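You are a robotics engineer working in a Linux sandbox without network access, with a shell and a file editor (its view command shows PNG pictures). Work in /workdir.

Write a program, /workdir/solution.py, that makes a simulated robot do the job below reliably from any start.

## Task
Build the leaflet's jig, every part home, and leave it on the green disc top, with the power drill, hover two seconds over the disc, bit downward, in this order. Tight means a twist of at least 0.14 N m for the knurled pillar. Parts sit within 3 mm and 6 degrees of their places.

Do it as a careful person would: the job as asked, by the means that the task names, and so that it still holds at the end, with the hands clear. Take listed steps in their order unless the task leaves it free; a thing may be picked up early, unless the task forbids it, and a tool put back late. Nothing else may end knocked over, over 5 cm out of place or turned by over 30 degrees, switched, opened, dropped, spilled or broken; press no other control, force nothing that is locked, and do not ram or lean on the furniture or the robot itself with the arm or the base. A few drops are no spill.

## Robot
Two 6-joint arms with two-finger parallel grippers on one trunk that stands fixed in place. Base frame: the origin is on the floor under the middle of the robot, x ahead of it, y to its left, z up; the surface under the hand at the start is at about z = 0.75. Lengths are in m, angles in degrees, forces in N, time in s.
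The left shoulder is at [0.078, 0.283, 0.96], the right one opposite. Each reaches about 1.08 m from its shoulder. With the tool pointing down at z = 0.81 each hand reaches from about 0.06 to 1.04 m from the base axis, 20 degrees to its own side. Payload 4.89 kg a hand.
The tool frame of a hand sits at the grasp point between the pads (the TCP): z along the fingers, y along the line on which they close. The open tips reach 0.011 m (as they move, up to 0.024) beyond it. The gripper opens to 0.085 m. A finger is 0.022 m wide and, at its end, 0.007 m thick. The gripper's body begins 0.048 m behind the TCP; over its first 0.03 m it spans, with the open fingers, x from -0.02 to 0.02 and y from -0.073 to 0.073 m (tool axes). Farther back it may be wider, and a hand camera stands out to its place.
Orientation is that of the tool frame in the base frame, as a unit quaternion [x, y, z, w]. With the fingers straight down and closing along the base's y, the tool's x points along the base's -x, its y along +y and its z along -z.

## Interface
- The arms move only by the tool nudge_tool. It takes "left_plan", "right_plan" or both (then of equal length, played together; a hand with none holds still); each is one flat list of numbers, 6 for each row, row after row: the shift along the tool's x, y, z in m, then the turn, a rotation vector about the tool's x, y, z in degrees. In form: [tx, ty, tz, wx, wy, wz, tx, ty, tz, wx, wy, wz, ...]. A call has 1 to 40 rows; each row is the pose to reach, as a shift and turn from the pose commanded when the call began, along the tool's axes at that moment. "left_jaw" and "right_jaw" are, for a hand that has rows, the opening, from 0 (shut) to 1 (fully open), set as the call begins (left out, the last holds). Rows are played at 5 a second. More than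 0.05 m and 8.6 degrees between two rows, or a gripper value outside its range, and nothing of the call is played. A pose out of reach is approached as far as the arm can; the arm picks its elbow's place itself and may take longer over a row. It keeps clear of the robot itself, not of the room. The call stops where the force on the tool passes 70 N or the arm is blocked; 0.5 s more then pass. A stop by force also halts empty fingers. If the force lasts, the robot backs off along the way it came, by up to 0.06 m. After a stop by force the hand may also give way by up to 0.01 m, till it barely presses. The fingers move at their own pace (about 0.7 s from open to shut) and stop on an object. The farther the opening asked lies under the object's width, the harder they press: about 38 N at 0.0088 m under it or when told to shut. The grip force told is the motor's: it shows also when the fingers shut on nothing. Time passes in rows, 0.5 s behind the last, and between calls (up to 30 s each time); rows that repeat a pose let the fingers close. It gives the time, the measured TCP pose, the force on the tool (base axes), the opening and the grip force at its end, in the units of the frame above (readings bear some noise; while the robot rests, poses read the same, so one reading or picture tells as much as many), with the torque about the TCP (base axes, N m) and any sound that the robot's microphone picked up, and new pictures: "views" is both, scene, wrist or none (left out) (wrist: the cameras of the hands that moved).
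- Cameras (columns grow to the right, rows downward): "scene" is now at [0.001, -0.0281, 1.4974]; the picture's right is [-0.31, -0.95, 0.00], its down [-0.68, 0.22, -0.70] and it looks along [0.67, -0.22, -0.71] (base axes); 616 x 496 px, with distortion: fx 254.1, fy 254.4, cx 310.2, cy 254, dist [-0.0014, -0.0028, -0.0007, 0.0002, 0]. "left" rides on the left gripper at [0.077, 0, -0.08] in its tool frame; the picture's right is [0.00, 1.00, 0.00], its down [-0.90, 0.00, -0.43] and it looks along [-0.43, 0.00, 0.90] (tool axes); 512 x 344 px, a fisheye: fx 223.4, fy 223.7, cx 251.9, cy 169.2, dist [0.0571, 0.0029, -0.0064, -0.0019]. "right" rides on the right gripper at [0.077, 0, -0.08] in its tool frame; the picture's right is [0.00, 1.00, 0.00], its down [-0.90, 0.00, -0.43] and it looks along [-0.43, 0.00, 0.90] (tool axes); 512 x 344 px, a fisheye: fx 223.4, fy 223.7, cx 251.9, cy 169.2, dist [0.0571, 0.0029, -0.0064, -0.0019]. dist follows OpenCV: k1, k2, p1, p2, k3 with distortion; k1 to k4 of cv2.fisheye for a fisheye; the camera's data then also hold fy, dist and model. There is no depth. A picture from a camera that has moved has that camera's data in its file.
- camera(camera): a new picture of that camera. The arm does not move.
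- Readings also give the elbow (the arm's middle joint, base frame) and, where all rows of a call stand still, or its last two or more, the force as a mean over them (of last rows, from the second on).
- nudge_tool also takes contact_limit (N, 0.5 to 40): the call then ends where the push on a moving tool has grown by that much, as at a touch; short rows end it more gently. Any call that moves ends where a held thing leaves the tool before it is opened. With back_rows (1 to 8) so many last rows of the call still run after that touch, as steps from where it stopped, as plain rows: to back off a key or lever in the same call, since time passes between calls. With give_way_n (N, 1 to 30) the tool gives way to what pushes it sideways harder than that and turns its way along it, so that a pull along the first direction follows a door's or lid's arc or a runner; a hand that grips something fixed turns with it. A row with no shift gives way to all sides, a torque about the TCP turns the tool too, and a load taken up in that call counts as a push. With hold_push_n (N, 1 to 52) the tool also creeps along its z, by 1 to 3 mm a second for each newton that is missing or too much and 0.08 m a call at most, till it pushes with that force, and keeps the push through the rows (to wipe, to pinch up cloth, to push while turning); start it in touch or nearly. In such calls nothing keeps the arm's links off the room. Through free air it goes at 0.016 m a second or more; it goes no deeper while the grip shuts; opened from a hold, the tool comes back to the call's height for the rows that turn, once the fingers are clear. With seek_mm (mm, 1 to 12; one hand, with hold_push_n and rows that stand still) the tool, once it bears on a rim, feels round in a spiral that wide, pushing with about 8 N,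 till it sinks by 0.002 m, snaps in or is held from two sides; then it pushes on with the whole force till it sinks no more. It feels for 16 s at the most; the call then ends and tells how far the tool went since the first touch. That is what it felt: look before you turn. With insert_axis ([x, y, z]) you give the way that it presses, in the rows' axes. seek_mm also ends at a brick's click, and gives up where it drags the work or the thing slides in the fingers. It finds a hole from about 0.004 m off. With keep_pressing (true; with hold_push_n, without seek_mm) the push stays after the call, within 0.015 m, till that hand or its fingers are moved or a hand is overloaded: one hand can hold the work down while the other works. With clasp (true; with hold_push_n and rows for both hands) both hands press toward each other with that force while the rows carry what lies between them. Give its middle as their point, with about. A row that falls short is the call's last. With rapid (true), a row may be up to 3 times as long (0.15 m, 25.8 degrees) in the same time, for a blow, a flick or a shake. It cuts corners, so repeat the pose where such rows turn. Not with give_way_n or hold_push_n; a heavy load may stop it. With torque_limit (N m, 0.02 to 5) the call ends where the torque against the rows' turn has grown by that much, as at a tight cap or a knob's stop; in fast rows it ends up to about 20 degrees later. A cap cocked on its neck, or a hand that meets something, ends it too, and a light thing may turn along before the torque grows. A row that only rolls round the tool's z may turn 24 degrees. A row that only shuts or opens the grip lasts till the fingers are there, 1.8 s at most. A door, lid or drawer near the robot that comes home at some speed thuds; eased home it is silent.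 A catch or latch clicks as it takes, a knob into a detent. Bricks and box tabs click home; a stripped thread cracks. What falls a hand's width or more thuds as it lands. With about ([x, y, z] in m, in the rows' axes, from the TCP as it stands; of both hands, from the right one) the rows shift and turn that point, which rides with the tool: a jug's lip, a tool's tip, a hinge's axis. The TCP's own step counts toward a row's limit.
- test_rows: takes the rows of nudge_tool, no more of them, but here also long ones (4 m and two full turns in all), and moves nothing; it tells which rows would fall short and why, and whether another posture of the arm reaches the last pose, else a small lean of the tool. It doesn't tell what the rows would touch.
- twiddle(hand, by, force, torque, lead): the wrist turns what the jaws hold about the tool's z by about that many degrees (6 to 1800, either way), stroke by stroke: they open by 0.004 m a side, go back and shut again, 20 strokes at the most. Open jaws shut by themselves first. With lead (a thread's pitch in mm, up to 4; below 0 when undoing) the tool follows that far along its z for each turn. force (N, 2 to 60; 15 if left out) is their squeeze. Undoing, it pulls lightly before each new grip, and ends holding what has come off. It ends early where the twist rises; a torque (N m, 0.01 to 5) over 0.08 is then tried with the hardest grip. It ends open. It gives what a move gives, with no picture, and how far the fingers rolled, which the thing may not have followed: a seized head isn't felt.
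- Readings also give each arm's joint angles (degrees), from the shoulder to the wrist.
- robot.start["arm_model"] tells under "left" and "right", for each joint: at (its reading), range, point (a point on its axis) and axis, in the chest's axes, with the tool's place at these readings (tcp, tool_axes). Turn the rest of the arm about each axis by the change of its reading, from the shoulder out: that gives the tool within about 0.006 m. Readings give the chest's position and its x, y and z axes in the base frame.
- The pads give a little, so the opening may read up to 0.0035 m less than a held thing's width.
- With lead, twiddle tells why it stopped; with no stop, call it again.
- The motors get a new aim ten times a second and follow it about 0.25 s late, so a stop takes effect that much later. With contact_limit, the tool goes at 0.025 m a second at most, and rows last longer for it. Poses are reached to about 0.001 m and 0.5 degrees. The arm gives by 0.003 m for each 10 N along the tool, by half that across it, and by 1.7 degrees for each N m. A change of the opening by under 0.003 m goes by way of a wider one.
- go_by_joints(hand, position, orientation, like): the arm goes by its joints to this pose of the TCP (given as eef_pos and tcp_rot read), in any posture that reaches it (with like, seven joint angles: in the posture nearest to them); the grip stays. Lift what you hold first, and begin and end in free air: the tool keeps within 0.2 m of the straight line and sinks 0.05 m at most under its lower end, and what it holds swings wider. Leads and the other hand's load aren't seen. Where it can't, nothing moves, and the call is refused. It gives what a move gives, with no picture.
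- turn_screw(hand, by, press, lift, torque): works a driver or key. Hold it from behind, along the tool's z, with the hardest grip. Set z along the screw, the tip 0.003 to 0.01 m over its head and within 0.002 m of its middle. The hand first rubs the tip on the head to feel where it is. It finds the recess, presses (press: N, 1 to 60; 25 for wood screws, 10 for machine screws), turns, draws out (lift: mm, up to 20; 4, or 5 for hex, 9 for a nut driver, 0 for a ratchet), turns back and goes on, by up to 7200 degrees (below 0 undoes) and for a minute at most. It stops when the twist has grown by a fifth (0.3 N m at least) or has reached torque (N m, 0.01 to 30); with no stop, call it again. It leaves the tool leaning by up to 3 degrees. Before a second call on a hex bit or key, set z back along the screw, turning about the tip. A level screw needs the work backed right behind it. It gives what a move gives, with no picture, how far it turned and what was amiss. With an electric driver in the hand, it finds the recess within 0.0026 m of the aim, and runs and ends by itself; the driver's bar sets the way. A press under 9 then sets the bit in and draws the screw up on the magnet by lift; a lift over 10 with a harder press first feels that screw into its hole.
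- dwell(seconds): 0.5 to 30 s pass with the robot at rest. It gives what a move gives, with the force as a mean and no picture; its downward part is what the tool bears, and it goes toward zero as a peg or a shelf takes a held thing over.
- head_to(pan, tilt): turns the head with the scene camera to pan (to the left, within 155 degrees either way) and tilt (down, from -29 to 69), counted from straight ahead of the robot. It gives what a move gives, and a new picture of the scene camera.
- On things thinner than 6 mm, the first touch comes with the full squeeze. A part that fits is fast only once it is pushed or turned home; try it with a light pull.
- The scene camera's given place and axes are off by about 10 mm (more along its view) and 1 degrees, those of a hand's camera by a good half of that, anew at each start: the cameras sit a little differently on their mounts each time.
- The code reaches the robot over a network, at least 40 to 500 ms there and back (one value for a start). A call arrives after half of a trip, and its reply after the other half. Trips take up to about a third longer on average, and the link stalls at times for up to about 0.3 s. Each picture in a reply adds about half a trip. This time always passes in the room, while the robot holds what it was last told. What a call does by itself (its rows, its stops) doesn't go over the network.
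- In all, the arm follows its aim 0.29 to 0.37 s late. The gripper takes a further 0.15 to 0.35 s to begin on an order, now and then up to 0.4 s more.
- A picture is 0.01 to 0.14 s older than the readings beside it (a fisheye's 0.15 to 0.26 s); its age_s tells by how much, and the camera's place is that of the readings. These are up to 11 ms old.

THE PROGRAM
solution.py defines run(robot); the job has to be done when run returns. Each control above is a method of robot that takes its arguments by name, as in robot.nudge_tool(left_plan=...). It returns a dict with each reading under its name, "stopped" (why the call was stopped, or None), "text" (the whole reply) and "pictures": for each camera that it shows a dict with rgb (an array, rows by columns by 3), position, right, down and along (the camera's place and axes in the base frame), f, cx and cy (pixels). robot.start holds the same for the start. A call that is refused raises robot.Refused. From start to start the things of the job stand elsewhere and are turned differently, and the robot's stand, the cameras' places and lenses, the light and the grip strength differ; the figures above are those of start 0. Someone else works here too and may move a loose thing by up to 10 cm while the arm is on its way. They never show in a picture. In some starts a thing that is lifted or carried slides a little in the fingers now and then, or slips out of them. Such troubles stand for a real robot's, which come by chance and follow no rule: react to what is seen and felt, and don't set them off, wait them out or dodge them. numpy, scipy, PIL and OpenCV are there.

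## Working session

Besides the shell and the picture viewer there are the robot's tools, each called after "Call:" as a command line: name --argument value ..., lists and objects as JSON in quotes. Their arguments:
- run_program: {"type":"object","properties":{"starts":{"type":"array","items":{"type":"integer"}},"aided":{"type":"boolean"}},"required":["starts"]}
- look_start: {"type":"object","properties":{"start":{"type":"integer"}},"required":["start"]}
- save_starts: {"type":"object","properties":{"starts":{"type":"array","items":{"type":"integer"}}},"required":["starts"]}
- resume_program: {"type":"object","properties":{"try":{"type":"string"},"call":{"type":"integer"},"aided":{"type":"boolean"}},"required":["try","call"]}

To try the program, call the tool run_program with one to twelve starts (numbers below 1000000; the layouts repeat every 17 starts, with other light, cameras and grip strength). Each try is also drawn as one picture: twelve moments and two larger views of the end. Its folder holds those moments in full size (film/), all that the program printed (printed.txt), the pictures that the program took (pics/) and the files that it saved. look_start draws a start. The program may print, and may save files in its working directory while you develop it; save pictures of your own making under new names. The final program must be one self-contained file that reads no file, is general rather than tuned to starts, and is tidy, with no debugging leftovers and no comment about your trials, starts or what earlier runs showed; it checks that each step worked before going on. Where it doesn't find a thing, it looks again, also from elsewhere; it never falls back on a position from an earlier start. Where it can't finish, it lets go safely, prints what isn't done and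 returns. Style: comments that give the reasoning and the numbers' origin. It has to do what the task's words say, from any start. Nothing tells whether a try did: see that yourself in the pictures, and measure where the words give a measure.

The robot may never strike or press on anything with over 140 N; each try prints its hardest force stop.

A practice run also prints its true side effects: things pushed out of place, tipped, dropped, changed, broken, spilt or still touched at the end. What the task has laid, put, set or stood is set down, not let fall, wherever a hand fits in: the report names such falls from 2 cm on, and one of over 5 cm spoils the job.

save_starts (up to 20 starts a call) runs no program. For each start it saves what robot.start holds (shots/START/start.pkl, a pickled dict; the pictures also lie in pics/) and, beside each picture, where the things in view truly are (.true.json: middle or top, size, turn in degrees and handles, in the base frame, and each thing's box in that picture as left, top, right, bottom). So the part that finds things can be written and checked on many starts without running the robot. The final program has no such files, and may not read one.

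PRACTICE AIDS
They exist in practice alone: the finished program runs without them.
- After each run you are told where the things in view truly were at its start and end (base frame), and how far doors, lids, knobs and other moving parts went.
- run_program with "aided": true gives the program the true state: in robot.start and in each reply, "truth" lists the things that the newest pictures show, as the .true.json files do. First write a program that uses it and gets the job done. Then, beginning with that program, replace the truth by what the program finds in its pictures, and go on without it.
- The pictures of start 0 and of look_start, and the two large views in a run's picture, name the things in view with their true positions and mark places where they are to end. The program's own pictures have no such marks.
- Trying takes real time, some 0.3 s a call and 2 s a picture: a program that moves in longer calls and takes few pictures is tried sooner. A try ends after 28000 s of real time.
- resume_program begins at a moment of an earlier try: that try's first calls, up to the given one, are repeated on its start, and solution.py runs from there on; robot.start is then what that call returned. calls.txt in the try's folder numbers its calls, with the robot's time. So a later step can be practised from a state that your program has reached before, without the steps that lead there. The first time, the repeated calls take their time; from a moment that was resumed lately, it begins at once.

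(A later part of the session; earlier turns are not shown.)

```bash
cd /workdir; cat src/30_hand.py src/35_drill.py
```

```text
# ---------------------------------------------------------------- the room and the arms

CLEARANCE = 0.008  # of a thing that is carried low: the arm cuts a corner by half of that


class Room:
    """The things found so far, for the arms to keep clear of: the robot's own moves don't heed the room."""

    def __init__(self):
        self.disc = None
        self.things = {}  # name: (pose, shape)

    def gap(self, balls, skip=()):
        """The least distance of balls (rows of x, y, z, radius) from all things but those named."""
        points = balls[:, :3]
        gaps = [points[:, 2] - (0 if "table" in skip else TABLE_Z)]
        if self.disc is not None and "disc" not in skip:
            out, over = np.linalg.norm(points[:, :2] - self.disc[:2], axis=1), points[:, 2] - DISC_Z
            shoulder = 0.6 * (out - DISC_TOP_RADIUS) + 0.8 * over - 0.015
            gaps.append(np.max([out - DISC_RADIUS, over, shoulder], 0))
        for name, (pose, shape) in self.things.items():
            local = (points - pose.place) @ turn("z", pose.yaw)
            for middle, half, rounding in () if name in skip else shape:
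                over = abs(local - middle) - half
                gaps.append(np.linalg.norm(np.maximum(over, 0), axis=1) + np.minimum(over.max(1), 0) - rounding)
        return float((np.min(gaps, 0) - balls[:, 3]).min())


def balls_of(pose, shape):
    """Balls that fill a shape so closely that no part fits between them."""
    return np.array([(*within(pose, np.add(middle, spot)), rounding) for middle, half, rounding in shape for spot in
                     itertools.product(*(np.linspace(-h, h, int(np.ceil(2 * h / (0.015 + 3 * rounding))) + 1) for h in half))])


def moved(balls, place, axes):
    return np.hstack([balls[:, :3] @ axes.T + place, balls[:, 3:]])


def held(balls, place, axes):
    """Balls in the axes of the tool that holds them."""
    return np.hstack([(balls[:, :3] - place) @ axes, balls[:, 3:]])


def gripper_balls(width, slack):
    """The fingertips' balls are smaller by `slack`: they may come that much nearer to things than the rest."""
    tip = finger_reach(width)
    balls = [(0, 0, -0.1, 0.037), (0.082, 0, -0.095, 0.024), (0.05, 0, -0.1, 0.018), (-0.038, 0, -0.098, 0.02)]
    for side in (-1, 1):
        balls += [(x, side * (width / 2 + 0.004), tip - back, 0.004 - slack)
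                  for x in (-0.007, 0.007) for back in (0.004, 0.018)]
        balls += [(0, side * (width / 2 + 0.008), tip - 0.036, 0.015), (0, side * (width / 2 + 0.014), -0.045, 0.02),
                  (0, side * 0.05, -0.068, 0.023), (0, side * 0.018, -0.068, 0.023)]
    return np.array(balls)


class Arm:
    """Reach and clearance of one arm. A goal is a tool pose, (place, axes).

    From the robot's arm model: upper arm 0.425 and forearm 0.392 long, a step of 0.134 inward, a neck of 0.1,
    and 0.242 from the wrist's middle to the TCP. The arm keeps its elbow up, as it starts.
    """

    def __init__(self, start, side, room):
        self.side, self.room = side, room
        self.root = np.add(start["arm_model"][side]["point"][0], start["chest position"])
        self.outward = np.sign(self.root[1])
        self.place = None  # of the TCP
        self.load = np.zeros((0, 4))  # what the hand carries, as balls in the tool's axes

    def handy(self, yaw):
        """Of the two yaws at which the fingers close along the same line, the one that turns the wrist less."""
        return wrap(yaw + 20 * self.outward, 180) - 20 * self.outward

    def posture(self, place, axes):
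        """The last joint's angle, and balls that cover the links, or None where the arm can't work."""
        wrist = place - 0.242 * axes[:, 2]
        span = max(apart(wrist, self.root), 0.2)
        out = heading(bearing(wrist - self.root) + self.outward * np.degrees(np.arcsin(0.134 / span)))
        left = np.array([-out[1], out[0], 0])
        neck = np.cross(axes[:, 2], left)
        square = np.linalg.norm(neck)  # near zero, two wrist joints line up
        neck /= square + 1e-9
        roll = np.degrees(np.arctan2(neck @ axes[:, 1], -neck @ axes[:, 0]))
        knuckle = wrist - 0.1 * neck
        end = knuckle + self.outward * 0.134 * left
        reach = np.linalg.norm(end - self.root)
        if span < 0.25 or square < 0.35 or abs(roll) > 172 or not 0.2 < reach < 0.808:
            return roll, None
        along = (end - self.root) / reach
        part = (0.425 ** 2 - 0.392 ** 2 + reach ** 2) / (2 * reach)
        elbow = self.root + along * part + np.cross(along, left) * np.sqrt(0.425 ** 2 - part ** 2)
        links = ((elbow, end, 10, 0.045), (end + self.outward * 0.02 * left, knuckle, 5, 0.045),
                 (knuckle - 0.025 * neck, wrist, 4, 0.045), (wrist - 0.025 * axes[:, 2], place - 0.13 * axes[:, 2], 5, 0.043))
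        return roll, np.vstack([np.linspace((*a, r), (*b, r), n) for a, b, n, r in links])

    def route(self, goals, step=0.045, swing=8.0):
        """Rows from the first goal through the others, within the robot's limits of 0.05 m and 8.6 degrees."""
        rows = []
        for (p, a), (q, b) in zip(goals, goals[1:]):
            # The shortest turn may cross the last joint's end stop: then that joint's share is laid out apart.
            first, last = self.posture(p, a)[0], self.posture(q, b)[0]
            if abs(last - first) < 120:
                first = last = 0.0
            a = a @ turn("z", -first)
            rotation = Rotation.from_matrix(a.T @ b @ turn("z", -last)).as_rotvec()
            angle = np.degrees(np.linalg.norm(rotation)) + abs(last - first)
            n = int(max(np.linalg.norm(q - p) / step, angle / swing)) + 1
            rows += [(p + (q - p) * t, a @ Rotation.from_rotvec(rotation * t).as_matrix() @ turn("z", first + (last - first) * t))
                     for t in np.arange(1, n + 1) / n]
        return rows

    def gap(self, goals, width, skip=(), load=None, slack=0.0):
        """The least clearance on the way through the goals; -1 out of reach. The gripper may touch `skip`."""
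        gripper = np.vstack([gripper_balls(width, slack), self.load if load is None else load])
        rolls = [self.posture(*goal)[0] for goal in goals]
        if load is not None and np.any(abs(np.diff(rolls)) >= 120):  # the wrist would unwind and tip the load
            return -1.0
        least, before = 1.0, None
        for place, axes in goals[:1] + self.route(goals, 0.025, 12.0):
            roll, links = self.posture(place, axes)
            if links is not None and (before is None or abs(roll - before) < 90):
                least = min(least, self.room.gap(links))
            elif place is not self.place:  # where the arm stands, it may be a little beyond the planning's limits
                return -1.0
            least = min(least, self.room.gap(moved(gripper, place, axes), skip))
            before = roll
        return least


# opening: before the grip. entry: the thing's pose and shape. miss: from the planned grip to the TCP, in the tool's axes.
Hold = namedtuple("Hold", "grip opening width weight entry miss")


class Hand(Arm):
    """Moves, grips and looks."""

    def __init__(self, robot, side, room):
        super().__init__(robot.start, side, room)
        self.robot = robot
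        self.mount, self.balance = np.zeros(6), np.ones(3)
        self.heard = ""
        self.thing = None  # the name of what it holds
        self.hold = None
        self.trail = []  # the goals that it has passed with that thing
        self.lost = None  # (name, place) of what last fell out of the fingers
        self.read(robot.start)

    def read(self, reply):
        self.reply = reply
        self.place = np.array(reply[self.side + "_eef_pos"])
        self.axes = Rotation.from_quat(reply[self.side + "_tcp_rot"]).as_matrix()
        self.aim = self.now  # the commanded pose, from which the robot counts its rows
        self.width = reply[self.side + "_width"]
        self.force = np.array(reply.get(self.side + "_mean force", reply[self.side + "_wrist_force"]))
        self.twist = -np.dot(reply[self.side + "_ft_torque"], self.axes[:, 2])  # that the hand puts on, round its z
        self.heard += "".join(line for line in reply["text"].split("\n") if line.startswith("heard"))

    @property
    def now(self):
        return self.place, self.axes

    def play(self, rows, opening=None, **options):
        """Plays rows of shifts and turns in the tool's axes. Returns why the call stopped, or None."""
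        options[self.side + "_plan"] = [float(v) for row in rows for v in row]
        if opening is not None:
            options[self.side + "_jaw"] = float(np.clip(opening / OPENING, 0, 1))
        place, axes = self.aim
        place, axes = place + axes @ rows[-1][:3], axes @ Rotation.from_rotvec(rows[-1][3:], degrees=True).as_matrix()
        try:
            self.read(self.robot.nudge_tool(**options))
        except self.robot.Refused as why:
            raise Trouble(f"a move was refused: {why}") from None
        # Each move ends with a fresh error of about 0.001, so only a larger miss corrects the aim at once.
        miss = np.linalg.norm(place - self.place)
        if not self.reply["stopped"] and "hold_push_n" not in options and miss < 0.01:
            self.aim = place + (self.place - place) * np.interp(miss, (0.0018, 0.003), (0.25, 0.8)), axes
        return self.reply["stopped"]

    def go(self, *goals, step=0.045, swing=8.0, opening=None, **options):
        """Straight lines through the goals. Only a move that was meant to touch may be stopped."""
        left = goals
        while left:
            start, start_axes = self.aim
            rows = self.route([self.aim, *left], step, swing)
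            count = min(39, int(160 / swing)) if len(rows) > 20 else 20  # a call turns by less than a half turn
            rows, left = rows[:count] + rows[-1:] * (len(rows) <= count), rows[count:]
            stopped = self.play([(*(place - start) @ start_axes,
                                  *Rotation.from_matrix(start_axes.T @ axes).as_rotvec(degrees=True))
                                 for place, axes in rows], opening, **options)
            if self.thing:
                self.trail += rows[:np.argmin([np.linalg.norm(p - self.place) for p, _ in rows])] if stopped else rows
            self.check()
            if stopped and not options:
                raise Trouble(f"the {self.side} hand was stopped: {stopped}")
            if stopped:
                return stopped
        return None

    def way_to(self, goal, width):
        """Goals of a clear way there, or None: straight, else slantwise up, over the things or round them."""
        ends = min(self.gap([self.now], width), self.gap([goal], width)) - 0.002
        back = heading(bearing(self.root - goal[0]))
        ways = [[goal]] + [[(at(self.place + (goal[0] - self.place) * t, goal[0][2]), goal[1]), goal] for t in (0.5, 0.35, 0.2)]
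        ways += [[(at(place + back * away, max(place[2], z)), axes) for place, axes in (self.now, goal)] + [goal]
                 for z in (0.86, 0.89, 0.92, 0.96, 1.04, 1.12) for away in (0.0, 0.08, 0.16)]
        return next((way for need in (0.02, 0.008) for way in ways
                     if self.gap([self.now] + way, width) > np.clip(ends, -0.01, need)), None)

    def travel(self, goal, opening=None, **pace):
        way = self.way_to(goal, max(self.width, opening or 0))
        if way is None:
            raise Trouble(f"the {self.side} hand has no clear way")
        self.go(*way, opening=opening, **pace)

    def carry_low(self, *goals):
        """Carries the held thing over the goals' places, slowly and close over all that lies between.

        A turned part that falls even 0.05 can roll off the table. Carried low, it stays where it slips.
        """
        balls = np.vstack([gripper_balls(self.width, 0), self.load])

        def lowest(place, axes):
            around = np.vstack([moved(balls, at(place, 0) + CLEARANCE * heading(yaw), axes) for yaw in (0, 90, 180, 270)])
            z = TABLE_Z
            while (gap := self.room.gap(around + (0, 0, z, 0))) < CLEARANCE - 1e-4:
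                z += max(CLEARANCE - gap, 0.001)
            return at(place, z), axes

        rows = [lowest(*row) for row in [self.aim] + self.route([self.aim, *goals], CLEARANCE, 4.0)]
        # Each step is cleared by a little more than the last, as the thing may have slid down meanwhile.
        rows = [raised(row, 0.15 * max(row[0][2] - rows[0][0][2], 0)) for row in rows]
        if max(place[2] for place, _ in rows) > self.place[2] + 0.1 or self.gap(rows, self.width) < 0.003:
            self.go(raised(self.aim, 0.025), step=0.01)  # something tall is in the way
            self.travel(raised(goals[-1], 0.025))
            return
        self.go(rows[0], step=0.01)
        if self.go(*rows[1:], contact_limit=4):
            raise Trouble(f"the {self.thing} met something on its way")

    def feel(self, shift, limit):
        """Moves till it pushes with `limit`; rows of 0.003 end that gently. Tells whether it touched."""
        return self.go((self.aim[0] + shift, self.aim[1]), step=0.003, swing=4.0, contact_limit=limit) is not None

    def rest(self, opening=None, rows=3, **options):
        return self.play(np.zeros((rows, 6)), opening, **options)

    def holds(self, width, doubt=0.0055):
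        """The pads give by up to 0.0035, and a thing may sit a little askew."""
        return abs(self.width - width) < doubt and self.reply[self.side + "_grasp_force"] > 8

    def grasp(self, grip, thing, width, weight, doubt=0.0055):
        """Feels its way to the grip from just before it, and shuts the fingers.

        0.0095 under the width gives the full grip. If the thing slips, the fingers then can't snap at a part of it.
        """
        if self.feel(grip[0] - self.aim[0], 6) and (grip[0] - self.place) @ grip[1][:, 2] > 0.004:
            raise Trouble(f"the fingers met something on the way to the {thing}")
        opening = self.width
        self.rest(width - doubt - 0.004)
        if not self.holds(width, doubt):
            self.rest(opening)
            raise Trouble(f"the fingers missed the {thing}")
        miss = (self.place - grip[0]) @ self.axes * (1, 0, 1)  # along y the fingers centre the thing
        self.hold = Hold(grip, opening, self.width, weight, self.room.things.pop(thing), miss)
        self.thing, self.load, self.trail = thing, held(balls_of(*self.hold.entry), *self.now), []

    def placing(self, goal):
        """The goal that brings the held thing to where the planned grip would have it."""
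        return goal[0] + goal[1] @ self.hold.miss, goal[1]

    def check(self):
        thing = self.thing
        if thing is None or self.holds(self.hold.width):
            return
        self.rest()  # the fingers may still be on their way
        if self.width > 0.004 and self.holds(self.width):
            self.hold = self.hold._replace(width=self.width)
            raise Trouble(f"the {thing} shifted in the fingers")
        self.lost = thing, self.place
        self.let_go(self.hold.opening)
        raise Trouble(f"the {thing} slipped out of the fingers")

    def let_go(self, opening):
        self.thing, self.load = None, self.load[:0]
        self.rest(opening)

    def set_down(self, goal, doubt):
        """Lowers the thing over the goal till something bears its weight, and lets go if that is at the goal's height."""
        goal, weight = self.placing(goal), self.hold.weight
        self.go((at(goal[0], self.aim[0][2]), goal[1]), step=0.015, swing=4.0)
        if not self.feel(goal[0] - UP * (0.011 + 0.0003 * weight) - self.aim[0], weight):  # the arm gives 0.3 mm a newton
            raise Trouble(f"nothing bears the {self.thing}")
        slid = self.place[2] - goal[0][2]
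        if slid > doubt:
            raise Trouble(f"something lies under the {self.thing}")
        if slid > 0.004:  # it settles between loosened fingers, which go back to where they are known to come free
            self.let_go(self.width + 0.008)
            self.feel(-UP * slid, 8)
        self.let_go(self.hold.opening)

    def put_back(self, higher=0.0):
        """Retraces the way that the held thing came, and sets it down where it was taken."""
        thing, grip = self.thing, self.hold.grip
        trail = list(itertools.takewhile(lambda goal: np.linalg.norm(goal[0] - self.place) > 0.02, self.trail))
        self.go(raised(self.aim, 2 * higher), *(raised(goal, higher) for goal in trail[::-1] if apart(goal[0], grip[0]) > 0.003),
                step=0.05, swing=8.5)
        self.set_down(grip, 0.04)
        self.room.things[thing] = self.hold.entry

    def withdraw(self):
        """Frees the hand and draws it back into free air. What it holds may have slid down, or sit in a hole."""
        if self.thing:
            self.put_back(0.01)
        for _ in range(3):
            if self.gap([self.now], self.width) < 0.015:
                self.go(backed(self.now, 0.04), step=0.02)

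    def look(self):
        reply = self.robot.camera(camera=self.side)
        return View(reply["pictures"][self.side], self.mount, self.balance, self.width)

    def look_at(self, target, distances, yaws, leans=(0, 15, 30), sides=(0.0,), sight=10):
        """A picture from the first clear pose that has the target `sight` degrees off the fingers' direction.

        The picture's middle lies at 25 degrees; beyond it the fingers begin to hide things.
        """
        for distance, lean, side, yaw in itertools.product(distances, leans, sides, yaws):
            axes = tool(yaw, lean)
            goal = target + axes @ ((0, side, 0) - CAMERA_AT - distance * turn("y", -sight) @ UP), axes
            if self.gap([goal], OPENING) > 0.02 and self.way_to(goal, self.width):
                self.travel(goal)
                if self.width < 0.065:  # the fingers would hide the picture's middle
                    self.rest(OPENING)
                return self.look()
        return None


# ---------------------------------------------------------------- ways to hold the drill

CARRY_Z = BOARD_Z + 0.018  # of the drill's foot on its way over table and board: too low for a fall to harm


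def head_grip(drill, lean, flip, skew):
    """From above, over the centre of mass, so that the drill hangs upright. Leaning back gains reach.

    The housing narrows toward the chuck, so the drill hangs on the pads' rear edges, 0.011 to 0.018 behind the
    TCP. Beyond a lean of 35 degrees the TCP must stay over the bit's axis, for the gripper's body to clear it.
    """
    point = DRILL_HEAD + (np.interp(lean, (0, 30, 40), (0.012, 0.015, 0.018)), 0, np.interp(lean, (35, 45), (0.003, 0.009)))
    return within(drill, point), tool(drill.yaw + 180 + skew, lean) @ turn("z", flip)


def handle_grip(drill, side, pitch=0):
    """From the side, fingers before and behind the handle: with the bit down, the drill lies on one of them.

    The fingers point 22 degrees down, so that the camera under them clears the board.
    """
    return within(drill, DRILL_HANDLE), turn("z", drill.yaw) @ turn("y", pitch + HANDLE_SLANT) @ tool(-90 * side, 68)


def carrying(start, end, style):
    """Goals that carry the drill upright from over one pose to over another."""
    return [head_grip(Pose(at(start.place + (end.place - start.place) * t, CARRY_Z),
                           start.yaw + wrap(end.yaw - start.yaw) * t), *style) for t in np.linspace(0, 1, 4)]


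def plan_hover(arm, drill):
    """The clearest way from the standing drill to the hover: (clearance, side, goals from the grip on).

    On the way the drill only yaws and pitches: leant sideways, it could slide out past the fingertips.
    """
    best = (-1.0, None, None)
    for side in (1, -1):
        grip = handle_grip(drill, side)
        gap = arm.gap([backed(grip, 0.07), grip], OPENING, ("drill",))
        if gap <= 0:
            continue
        load = held(balls_of(drill, DRILL_SHAPE), *grip)
        clear = at(grip[0] + 0.06 * heading(bearing(arm.root - grip[0])), DISC_Z + 0.16)
        for off in (0, -25, 25):  # the fingers point about along the arm
            yaw = bearing(arm.room.disc - arm.root) + off + side * 112
            over = arm.room.disc + UP * 0.13 + turn("z", yaw) @ turn("y", 90) @ (DRILL_HANDLE - DRILL_TIP)
            way = [raised(grip, 0.03)]
            way += [(clear + (over - clear) * t, handle_grip(Pose(clear, drill.yaw + wrap(yaw - drill.yaw) * t), side, 90 * t)[1])
                    for t in np.linspace(0, 1, 4)]
            way.append(raised(way[-1], -0.08))  # the tip is then 0.05 over the disc's middle
            least = min(gap, arm.gap(way, HANDLE_DEPTH, ("drill", "board", "table"), load))
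            if least > best[0] + 0.005:
                best = (least, side, way)
    return best


def plan_carry(arms, start, end):
    """An arm and a head grip that can take the drill from one pose to another, or None.

    With the camera toward the chuck the hand can lean by 30 degrees; turned round (flip), by 45.
    """
    styles = [(lean, 0, 0) for lean in range(0, 31, 5)]
    styles += [(lean, 180, skew) for skew in (0, 6, -6) for lean in (35, 40, 45)]
    for style, arm in itertools.product(styles, arms):
        grips = [head_grip(pose, *style) for pose in (start, end)]
        if all(arm.gap([raised(backed(grip, 0.03), 0.05), grip], OPENING, ("drill",)) > 0.012 for grip in grips):
            load = held(balls_of(start, DRILL_SHAPE), *grips[0])
            if arm.gap(carrying(start, end, style), HEAD_WIDTH, ("drill", "board", "table"), load) > 0.012:
                return arm, style
    return None


def plan_stand(left, right, drill, board):
    """Where on the board to stand the drill, so that the right hand has room to take it by the handle."""
    stands = []
    for x, y, off in itertools.product((-0.045, 0.0), (-0.055, 0.0, 0.055), (0, -15, 15, -30)):
        middle = within(board, (x, y, 0))
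        for side in (1, -1):
            yaw = bearing(middle - right.root) - 8 + off + 90 * side
            stand = Pose(middle - heading(yaw) * DRILL_SHAPE[0][0][0], yaw)
            grip = handle_grip(stand, side)
            gap = min(right.gap([grip], OPENING, ("drill", "board", "table")), right.room.gap(balls_of(stand, DRILL_SHAPE), ("drill", "board", "table")))
            stands.append((min(gap, 0.03) - 1e-4 * abs(wrap(yaw - drill.yaw)), gap, stand))
    for _, gap, stand in sorted(stands, key=lambda s: -s[0]):
        if gap > 0.012 and plan_hover(right, stand)[0] > 0.012 and plan_carry((left, right), drill, stand):
            return stand
    return None
```

```bash
cd /workdir; cat src/36_jig.py; sed -n 1,250p src/40_job.py
```

```text
# ---------------------------------------------------------------- ways to hold the jig's parts

STROKE = 165  # degrees a stroke: within the last joint's range, and the camera stays off the drill's side
SPARE = 0.016  # the fingers open this much wider than a plate


def grip_height(part):
    """Of the TCP over the part's foot: the tips end 0.002 over the gripped step's lower edge."""
    return part.steps[1][0] + 0.002 + TIPS


def plan_part_grip(arm, part, lie, skip):
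    """The clearest grip from above on a standing part, and the opening for it; or None."""
    place = lie.middle + UP * (grip_height(part) - part.middle)
    for opening in (0.046, 0.034):
        def gap(yaw):
            return min(arm.gap([(place + UP * 0.05, tool(yaw)), (place, tool(yaw))], opening, skip), 0.015)
        yaw = max((0, -30, 30, -60, 60, -90, 90), key=gap)
        if gap(yaw) > 0.002:
            return (place, tool(yaw)), opening
    return None


def fingertip_way(arm, point, yaw, lean, flip, width, name):
    """A fingertip grip and the upright hand over it, or False if there is no room.

    The tips end 0.004 past the point, so at any lean they stay within 0.012 under it.
    """
    def goal(point, lean):
        axes = tool(yaw, lean) @ turn("z", flip)
        return point - axes[:, 2] * (TIPS - 0.004), axes

    grip = goal(point, lean)
    upright = goal(at(point, BOARD_Z + 0.06), 0)
    ways = [grip], [backed(grip, 0.05), grip, raised(grip, 0.04), upright]
    return all(arm.gap(way, width + 0.013, (name,), slack=0.006) > 0.008 for way in ways) and (grip, upright)


def plan_righting(arm, part, lie, name, spots):
    """How to stand a fallen part on one of the spots: (way at the grip, way at the spot, opening), or None.

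    The hand leans toward the part's foot to take it and the other way to set it down, by about half of the tilt
    each time. Where that can't be done at once, the part is first laid on its side, across the arm's line.
    """
    tilt, width = tilt_of(lie.axis), 2 * part.steps[1][2]
    yaws = [bearing(-lie.axis)] if tilt < 172 else range(0, 360, 45)
    point = lie.middle + UP * max(0.0125 - extent(part, lie.axis), 0)
    # (point, width, yaw, lean, flip, the same lean at the spot, the point's height there, the yaws there)
    options = [(point, width, yaw, (tilt - end) / 2 + off, flip, (end - tilt) / 2 + off, height, ends)
               for end, height, ends in ((0, part.middle, range(0, 360, 30)), (90, 0.0125, (60, -60)))
               for off, flip, yaw in itertools.product((0, 10, -10, 20, -20, 30, -30, 45, -45), (180, 0), yaws)]
    # With no room beside its flanks, it is taken by its ends or askew; the fingers then turn it as they shut.
    for yaw in yaws[0] + np.array([0, 20, -20, 45, -45, 70, -70]):
        ahead, behind = (extent(part, lie.axis, heading(yaw) * side) for side in (1, -1))
        between = point + heading(yaw) * (ahead - behind) / 2 - UP * 0.004
        options += [(between, ahead + behind, yaw + 90, 0, flip, 0, 0.009, (150, 30)) for flip in (0, 180)]
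    for point, width, yaw, lean, flip, end_lean, height, ends in options:
        take = max(abs(lean), abs(end_lean)) < 66 and fingertip_way(arm, point, yaw, lean, flip, width, name)
        for spot, end_yaw in itertools.product(spots, sorted(ends, key=lambda y: abs(wrap(y - yaw)))) if take else ():
            put = fingertip_way(arm, spot + UP * height, end_yaw, end_lean, flip, width, name)
            if put:
                return take, put, width + 0.013
    return None


def plate_grip(plate, pose, yaw, lean=0):
    """Across the plate's middle, the tips 0.002 over its support."""
    c, s, _ = heading(lean)
    return pose.place + UP * (0.002 - plate.thick + finger_reach(plate.width) * c + 0.011 * s), tool(yaw, lean)


def plan_plate_grip(arm, plate, pose, leans=(0,), turned=0.0):
    """The most upright clear grip as (yaw, lean), or None; if it can be, handy once the plate is `turned`."""
    skip = (plate.name, "board", "disc" if pose.place[2] > DISC_Z else "table")
    handy = arm.handy(pose.yaw + turned) - turned
    for lean, yaw in itertools.product(leans, (handy, handy + 180)):
        grip = plate_grip(plate, pose, yaw, lean)
        if arm.gap([backed(grip, 0.04), grip, raised(grip, 0.035)], plate.width + SPARE, skip, slack=0.008) > 0.01:
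            return yaw, lean
    return None


def turning_over(pose, yaw):
    """Goals that turn the bridge end over end where it lies, from the grip to the last.

    Held 0.014 from one end, it is swung 20 degrees past upright. Then the other end bears on the board, and it
    pivots between the pads as the hand comes down on an arc round that end.
    """
    def goal(along, height, lean):
        axes = tool(yaw, lean)
        point = pose.place + heading(yaw) * along + UP * (height - BRIDGE.thick)
        return point - axes[:, 2] * (finger_reach(BRIDGE.width) - 0.004), axes

    half, lever = BRIDGE.length / 2, BRIDGE.length - 0.014
    swing = [goal(np.interp(a, (0, 110), (half - lever, lever * heading(70)[0] - half)), 0.013 + lever * heading(a)[1], 50 - a)
             for a in range(0, 111, 10)]
    return swing + [goal(lever * heading(a)[0] - half, 0.005 + lever * heading(a)[1], min(10 - a, 0)) for a in range(70, -1, -7)]


def plan_turning(arm, board):
    """The roomiest place on the board for that: (clearance, the bridge's pose, the goals)."""
    plans = []
    for x, y, off, flip in itertools.product((-0.08, -0.06, -0.035, -0.02), (0.04, 0, -0.04), (0, 20, -20), (0, 180)):
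        pose = Pose(within(board, (x, y, BRIDGE.thick)), arm.handy(board.yaw - 90 + off))
        way = turning_over(pose, pose.yaw + flip)
        gap = min(arm.gap([backed(way[0], 0.05)] + way, BRIDGE.width + SPARE, ("board", "table"), np.zeros((0, 4)), 0.008),
                  arm.room.gap(balls_of(pose, PLATE_SHAPE[BRIDGE]), ("board", "table")))
        plans.append((gap, pose, way))
    return max(plans, key=lambda plan: min(plan[0], 0.03))


def plan_strokes(arm, hole):
    """The clearest range for the wrist's strokes over a hole: (clearance, the yaw at which they begin).

    A loose pillar doesn't count: the one nearest to the base is taken first.
    """
    def gap(yaw):
        goals = [(hole + UP * z, tool(yaw - STROKE * t)) for z, t in ((0.06, 0), (0.03, 0), (0.03, 0.5), (0.03, 1))]
        return min(arm.gap(goals, 0.036, ("base", "bridge", "board", "pillar 1", "pillar 2")), 0.03)
    return max(((gap(yaw), yaw) for yaw in (30, 45, 15, 60, 0, 75, 90)), key=lambda pair: pair[0])


def hole_of(plate, pose, index):
    return within(pose, (plate.holes[index][0], 0, 0))


def jig_shape(fitted, bridged):
    """Of the base with all that is on it."""
    pieces = [(PLATE_SHAPE[BASE], 0, 0)] + [(PLATE_SHAPE[BRIDGE], 0, BRIDGE_UP)] * bridged
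    pieces += [(PART_SHAPE[part], BASE.holes[index][0], BRIDGE_UP * (part is BUSH) + part.middle - part.steps[0][1])
               for part, index in fitted]
    return [(np.add(middle, (x, 0, z)), half, rounding) for shape, x, z in pieces for middle, half, rounding in shape]


def plan_site(arm, base, board):
    """Where to build: where the base lies, unless the drill's bit hangs in the wrist's way there."""
    def gap(pose):
        return min(plan_strokes(arm, hole_of(BASE, pose, index))[0] for index in (0, 3))

    if gap(base) > 0.018:
        return base
    yaw = base.yaw + wrap(board.yaw + 90 - base.yaw, 180)
    sites = [Pose(within(board, (x, y, BASE.thick)), yaw) for x in (0.075, 0.063, -0.06) for y in (0, 0.015, 0.03, 0.045, 0.06)]
    sites = [s for s in sites if arm.room.gap(balls_of(s, PLATE_SHAPE[BASE]), ("base", "board", "table")) > 0.018]
    return max([base] + sites, key=lambda s: min(gap(s), 0.025))


def plan_handover(left, right, board):
    """A pose on the board where the left hand can set the jig down and the right hand can take it, or None."""
    for lean, (x, y) in itertools.product((0, 10, 20), ((-0.04, -0.05), (-0.04, 0.0), (0.0, -0.05), (-0.04, 0.05))):
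        place = within(board, (x, y, BASE.thick))
        pose = Pose(place, bearing(place - right.root) - 8)
        if plan_plate_grip(left, BASE, pose) and plan_plate_grip(right, BASE, pose, (lean,)):
            return pose
    return None


# ---------------------------------------------------------------- the job

TRIES = 8  # of each step


class Job:
    def __init__(self, robot):
        self.robot, self.room = robot, Room()
        self.left, self.right = Hand(robot, "left", self.room), Hand(robot, "right", self.room)
        self.board = self.drill = self.drill_home = None
        self.plates = {}  # plate: pose
        self.fitted = set()  # (part, hole) for what has been let go in its hole
        self.bridged = False
        self.top_face = None  # the bridge's mottling as it lay at first, its yaw counted like the base's
        self.face_down = False
        self.fallen = set()  # the names of the things that have slipped
        self.misfits = 0  # how many times in a row a part did not go in
        self.unsure = False  # about where the loose parts are
        self.hindered = False  # in the last try to grip a plate

    def attempt(self, step, *args):
        """Every step begins with empty hands and a look, so after a mishap it can begin again."""
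        for _ in range(TRIES):
            try:
                step(*args)
                return True
            except Trouble as why:
                print(f"{step.__name__.replace('_', ' ')}: {why}")
                self.recover()
        return False

    def recover(self):
        self.unsure = True
        for hand in (self.left, self.right):
            for _ in range(3):
                try:
                    hand.withdraw()
                    break
                except Trouble as why:
                    print(f"drawing back: {why}")
            if hand.lost:
                self.note_fall(*hand.lost)
                hand.lost = None

    def note_fall(self, name, place):
        """What fell is sought under the place where the hand lost it."""
        self.fallen.add(name)
        place = at(place, self.floor(place))
        if name == "drill":
            self.note_drill(Pose(place, self.drill.yaw))
        for plate in (plate for plate in (BASE, BRIDGE) if plate.name == name):
            self.note(plate, Pose(place + UP * plate.thick, self.plates[plate].yaw))

    def park(self, hand):
        goal = np.array([0.42, 0.52 * hand.outward, 1.2]), DOWN
        if np.linalg.norm(goal[0] - hand.place) > 0.05:
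            hand.travel(goal)

    def floor(self, place):
        if apart(place, self.room.disc) < DISC_RADIUS:
            return DISC_Z
        return BOARD_Z if covers(self.board, BOARD_SIZE, place) else TABLE_Z

    def supports(self, points):
        """The heights on which small parts would lie at the points: the table's, the board's or a plate's."""
        heights = [covers(pose, (plate.length, plate.width), points) * pose.place[2] for plate, pose in self.plates.items()]
        return np.max(heights + [np.where(covers(self.board, BOARD_SIZE, points), BOARD_Z, TABLE_Z)], 0)

    def note(self, plate, pose):
        """Once the bridge is on, the two plates' poses go together."""
        poses = {plate: pose}
        if self.bridged:
            base = pose.place - UP * BRIDGE_UP * (plate is BRIDGE)
            poses = {BASE: Pose(base, pose.yaw), BRIDGE: Pose(base + UP * BRIDGE_UP, pose.yaw)}
            self.room.things.pop("bridge", None)
        self.plates.update(poses)
        plate = BASE if self.bridged else plate
        self.room.things[plate.name] = self.plates[plate], jig_shape(self.fitted, self.bridged) if plate is BASE else PLATE_SHAPE[plate]

    def note_drill(self, pose):
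        self.drill = pose
        self.room.things["drill"] = pose, DRILL_SHAPE

    def note_part(self, part, name, middle):
        self.room.things[name] = Pose(middle, 0), PART_SHAPE[part]

    def note_fitted(self, part, index, fitted=True):
        (self.fitted.add if fitted else self.fitted.discard)((part, index))
        self.note(BASE, self.plates[BASE])

    # ------------------------------------------------------------ finding things

    def survey(self):
        # Till the drill is found, the hands stay above its height everywhere over the table.
        self.room.things = {"unseen": (Pose(np.array([0.9, 0.0, TABLE_Z]), 0), (((0, 0, 0), (0.5, 1.0, 0.25), 0),))}
        self.plates = {}
        first = [View(picture) for picture in self.robot.start["pictures"].values()]
        self.find_disc(first)
        near = self.find_plates(first)
        self.park(self.right)
        # The loose parts lie before the board and beside it; the drill stands behind it, toward the disc.
        views = self.overview(near + (-0.11, 0, 0), 0.37)
        views += filter(None, [self.left.look_at(near + (0.19, -0.18, 0.12), (0.36, 0.42, 0.5), (yaw,), (20, 35), sight=25)
                               for yaw in (-10, -50)])
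        self.calibrate(self.left, views)
        self.locate_board(near, views)
        self.balance(self.left, views)
        self.note_drill(spot_drill(views, TABLE_Z) or self.search_drill(self.left, near + (0.19, -0.18, -0.03), -25))
        del self.room.things["unseen"]
        self.note_loose(views[:3])
        # Near pictures with the wrist rolled either way tell the camera's shift from its tilt.
        views += filter(None, [self.left.look_at(self.plates[BRIDGE].place, (0.17, 0.21, 0.27, 0.36), yaws, (0,), (0.0, 0.05))
                               for yaws in ((-85, -60), (45, 25))])
        self.calibrate(self.left, views)
        self.top_face = mottling(self.locate(self.left, BRIDGE), self.plates[BRIDGE])
        self.park(self.left)
        views = list(filter(None, [self.right.look_at(near, (0.2, 0.24, 0.3, 0.36, 0.44), bearing(near - self.right.root) + offs,
                                                      (0, 15, 30, 40)) for offs in np.array([(-60, -35, -20), (60, 35, 20)])]))
        self.park(self.right)
        self.calibrate(self.right, views, known=True)
        self.balance(self.right, views)

    def overview(self, middle, distance):
        return list(filter(None, [self.left.look_at(middle + (0, y, 0), distance + np.array([0, 0.05, 0.12]), (0, -30))
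                                  for y in (0.08, -0.08, -0.22)]))

    def find_disc(self, first):
        for target in (spot_disc(first)[0], (0.7, -0.45, DISC_Z), (0.7, -0.15, DISC_Z), (0.55, -0.7, DISC_Z)):
            views = [self.right.look_at(np.array(target), (0.34, 0.42, 0.5), (yaw,), sight=25) for yaw in (-20, 20)]
            if all(views):
                middle, share = spot_disc(views)
                if share > 0.2:
                    self.room.disc = middle
                    return
        raise Trouble("the disc is not in sight")

    def find_plates(self, first):
        """A rough place between the two plates, from the first pictures or else from a sweep of the left hand."""
        sweep = (self.left.look_at(np.array([x, y, BOARD_Z]), (0.42, 0.5), (0,))
                 for x, y in ((0.7, 0.25), (0.7, 0.0), (0.6, 0.5), (0.9, 0.2)))
        for view in filter(None, itertools.chain(first, sweep)):
            poses = [spot_plate(view, plate, BOARD_Z + plate.thick) for plate in (BASE, BRIDGE)]
            if all(poses) and apart(poses[0].place, poses[1].place) < 0.2:
                return (poses[0].place + poses[1].place) / 2
        raise Trouble("the jig's plates are not in sight")

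    def calibrate(self, hand, views, known=False):
        """Finds how the hand's camera really sits: only then do the plates' edges agree in all its pictures."""
        poses = self.plates or {plate: next(filter(None, (spot_plate(v, plate, BOARD_Z + plate.thick) for v in views)), None)
                                for plate in (BASE, BRIDGE)}
        if not (views and all(poses.values())):
            raise Trouble("the jig's plates are not in sight")
        poses, mount, share = fit_plates(views, poses, hand.mount, known)
        if share < 0.25:
            raise Trouble(f"the {hand.side} camera's pictures of the plates don't agree")
        hand.mount = mount
        yaw = -90
        for plate, pose in poses.items():
            yaw += wrap(pose.yaw - yaw, 180)
            self.note(plate, Pose(pose.place, yaw))

    def locate_board(self, near, views=()):
        """The board lies loose, so it is sought anew before anything is stood on it."""
        views = list(views)
        for yaw in (0, -45, 30, -80):
            if yaw or not views:
                views += filter(None, [self.left.look_at(near, (0.33, 0.4, 0.48), (yaw,))])
            board = views and spot_board(views, near)
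            if board:
                self.board = board
                self.room.things["board"] = board, BOARD_SHAPE
                return
        raise Trouble("the board is not in sight")

    def balance(self, hand, views):
        hand.balance = white_balance(views[1 % len(views)], self.board)
        for view in views:
            view.balance = hand.balance

    def loose(self, part):
        """The names of the loose parts of a kind, the nearest to the base first."""
        names = [name for name in self.room.things if name.startswith(part.name)]
        return sorted(names, key=lambda name: apart(self.room.things[name][0].place, self.plates[BASE].place))

    def forget(self, part):
        for name in self.loose(part):
            del self.room.things[name]

    def note_loose(self, views, ruled_out=()):
        """Notes the likeliest places of the parts that are still to be fitted."""
        known = np.vstack([balls_of(self.drill, DRILL_SHAPE)] + [(*self.hole(*fit) + UP * 0.008, 0.013) for fit in self.fitted])
        grid = level_grid(self.board.place + (-0.05, -0.04, 0), (0.3, 0.4), 0, 0.0015)
        grid[..., 2] = self.supports(grid) + PILLAR.middle
        for part in (PILLAR, BUSH):
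            self.forget(part)
            found = [place for place in spot_parts(views, part, grid, known) if all(apart(place, other) > 0.025 for other in ruled_out)]
            for n, place in enumerate(found[:2 - sum(fit[0] is part for fit in self.fitted)]):
                self.note_part(part, f"{part.name} {n + 1}", place)
        self.unsure = False

    def find_part(self, part):
        """The name and lie of a loose part. After a mishap, and where none is found, the hand looks round."""
        ruled_out = []
        sweeps = [(-0.08, 0.37), (-0.18, 0.29), (0.02, 0.29), (-0.12, 0.25), (0.12, 0.37)]  # (x from the board, height)
        for sweep in sweeps if self.unsure else [None] + sweeps:
            views = sweep and self.overview(self.board.place + (sweep[0], 0, 0), sweep[1])
            if views and sweep is sweeps[0]:
                self.locate_board(self.board.place, views)
            for _ in range(2 if views else 1):
                if views:
                    self.note_loose(views, ruled_out)
                for name in self.loose(part)[:1]:
                    near = self.room.things.pop(name)[0].place
                    lie = self.inspect(part, near)
                    if lie:
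                        self.note_part(part, name, lie.middle)
                        return name, lie
                    ruled_out.append(near)
        raise Trouble(f"no {part.name} is in sight")

    def inspect(self, part, near):
        """Two near looks, from straight above and aslant, tell how a part lies there, if one does."""
        views = [self.left.look_at(near, (0.17, 0.22, 0.3), yaws, (0,), sight=sight)
                 for yaws, sight in (((0, -45, 45), 0), ((-45, 0, 45, -90), 30))]
        if not all(views):
            return None
        floors = set(self.supports(near + np.array([0.02 * heading(yaw) for yaw in range(0, 360, 45)])))
        lie, scores = fit_part(views, part, resting(part, near, floors), 0.018)
        if np.mean(scores) < 0.14 or min(scores) < 0.08 or any(apart(lie.middle, self.hole(*fit)) < 0.01 for fit in self.fitted):
            return None
        return lie

    def hole(self, part, index):
        plate = BASE if part is PILLAR else BRIDGE
        return hole_of(plate, self.plates[plate], index)

    def locate(self, hand, plate):
        """Looks at a plate from near by; if it isn't there, from farther off and other sides. Returns the near view."""
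        for distances, off in (((0.17, 0.21, 0.27, 0.36), 0), ((0.3, 0.38, 0.45), 40), ((0.38, 0.45), -30)):
            for _ in range(2):  # a plate that is found elsewhere gets another look
                guess = self.plates[plate]
                yaws = np.add((hand.handy(guess.yaw), -45 * hand.outward, 0), off)
                view = hand.look_at(guess.place, distances, yaws, sides=(0.0, 0.06, -0.06))
                pose = view and match_plate(view, plate, guess, self.floor)
                if not pose:
                    break
                self.note(plate, pose)
                if apart(pose.place, guess.place) < 0.03 and off == 0:
```

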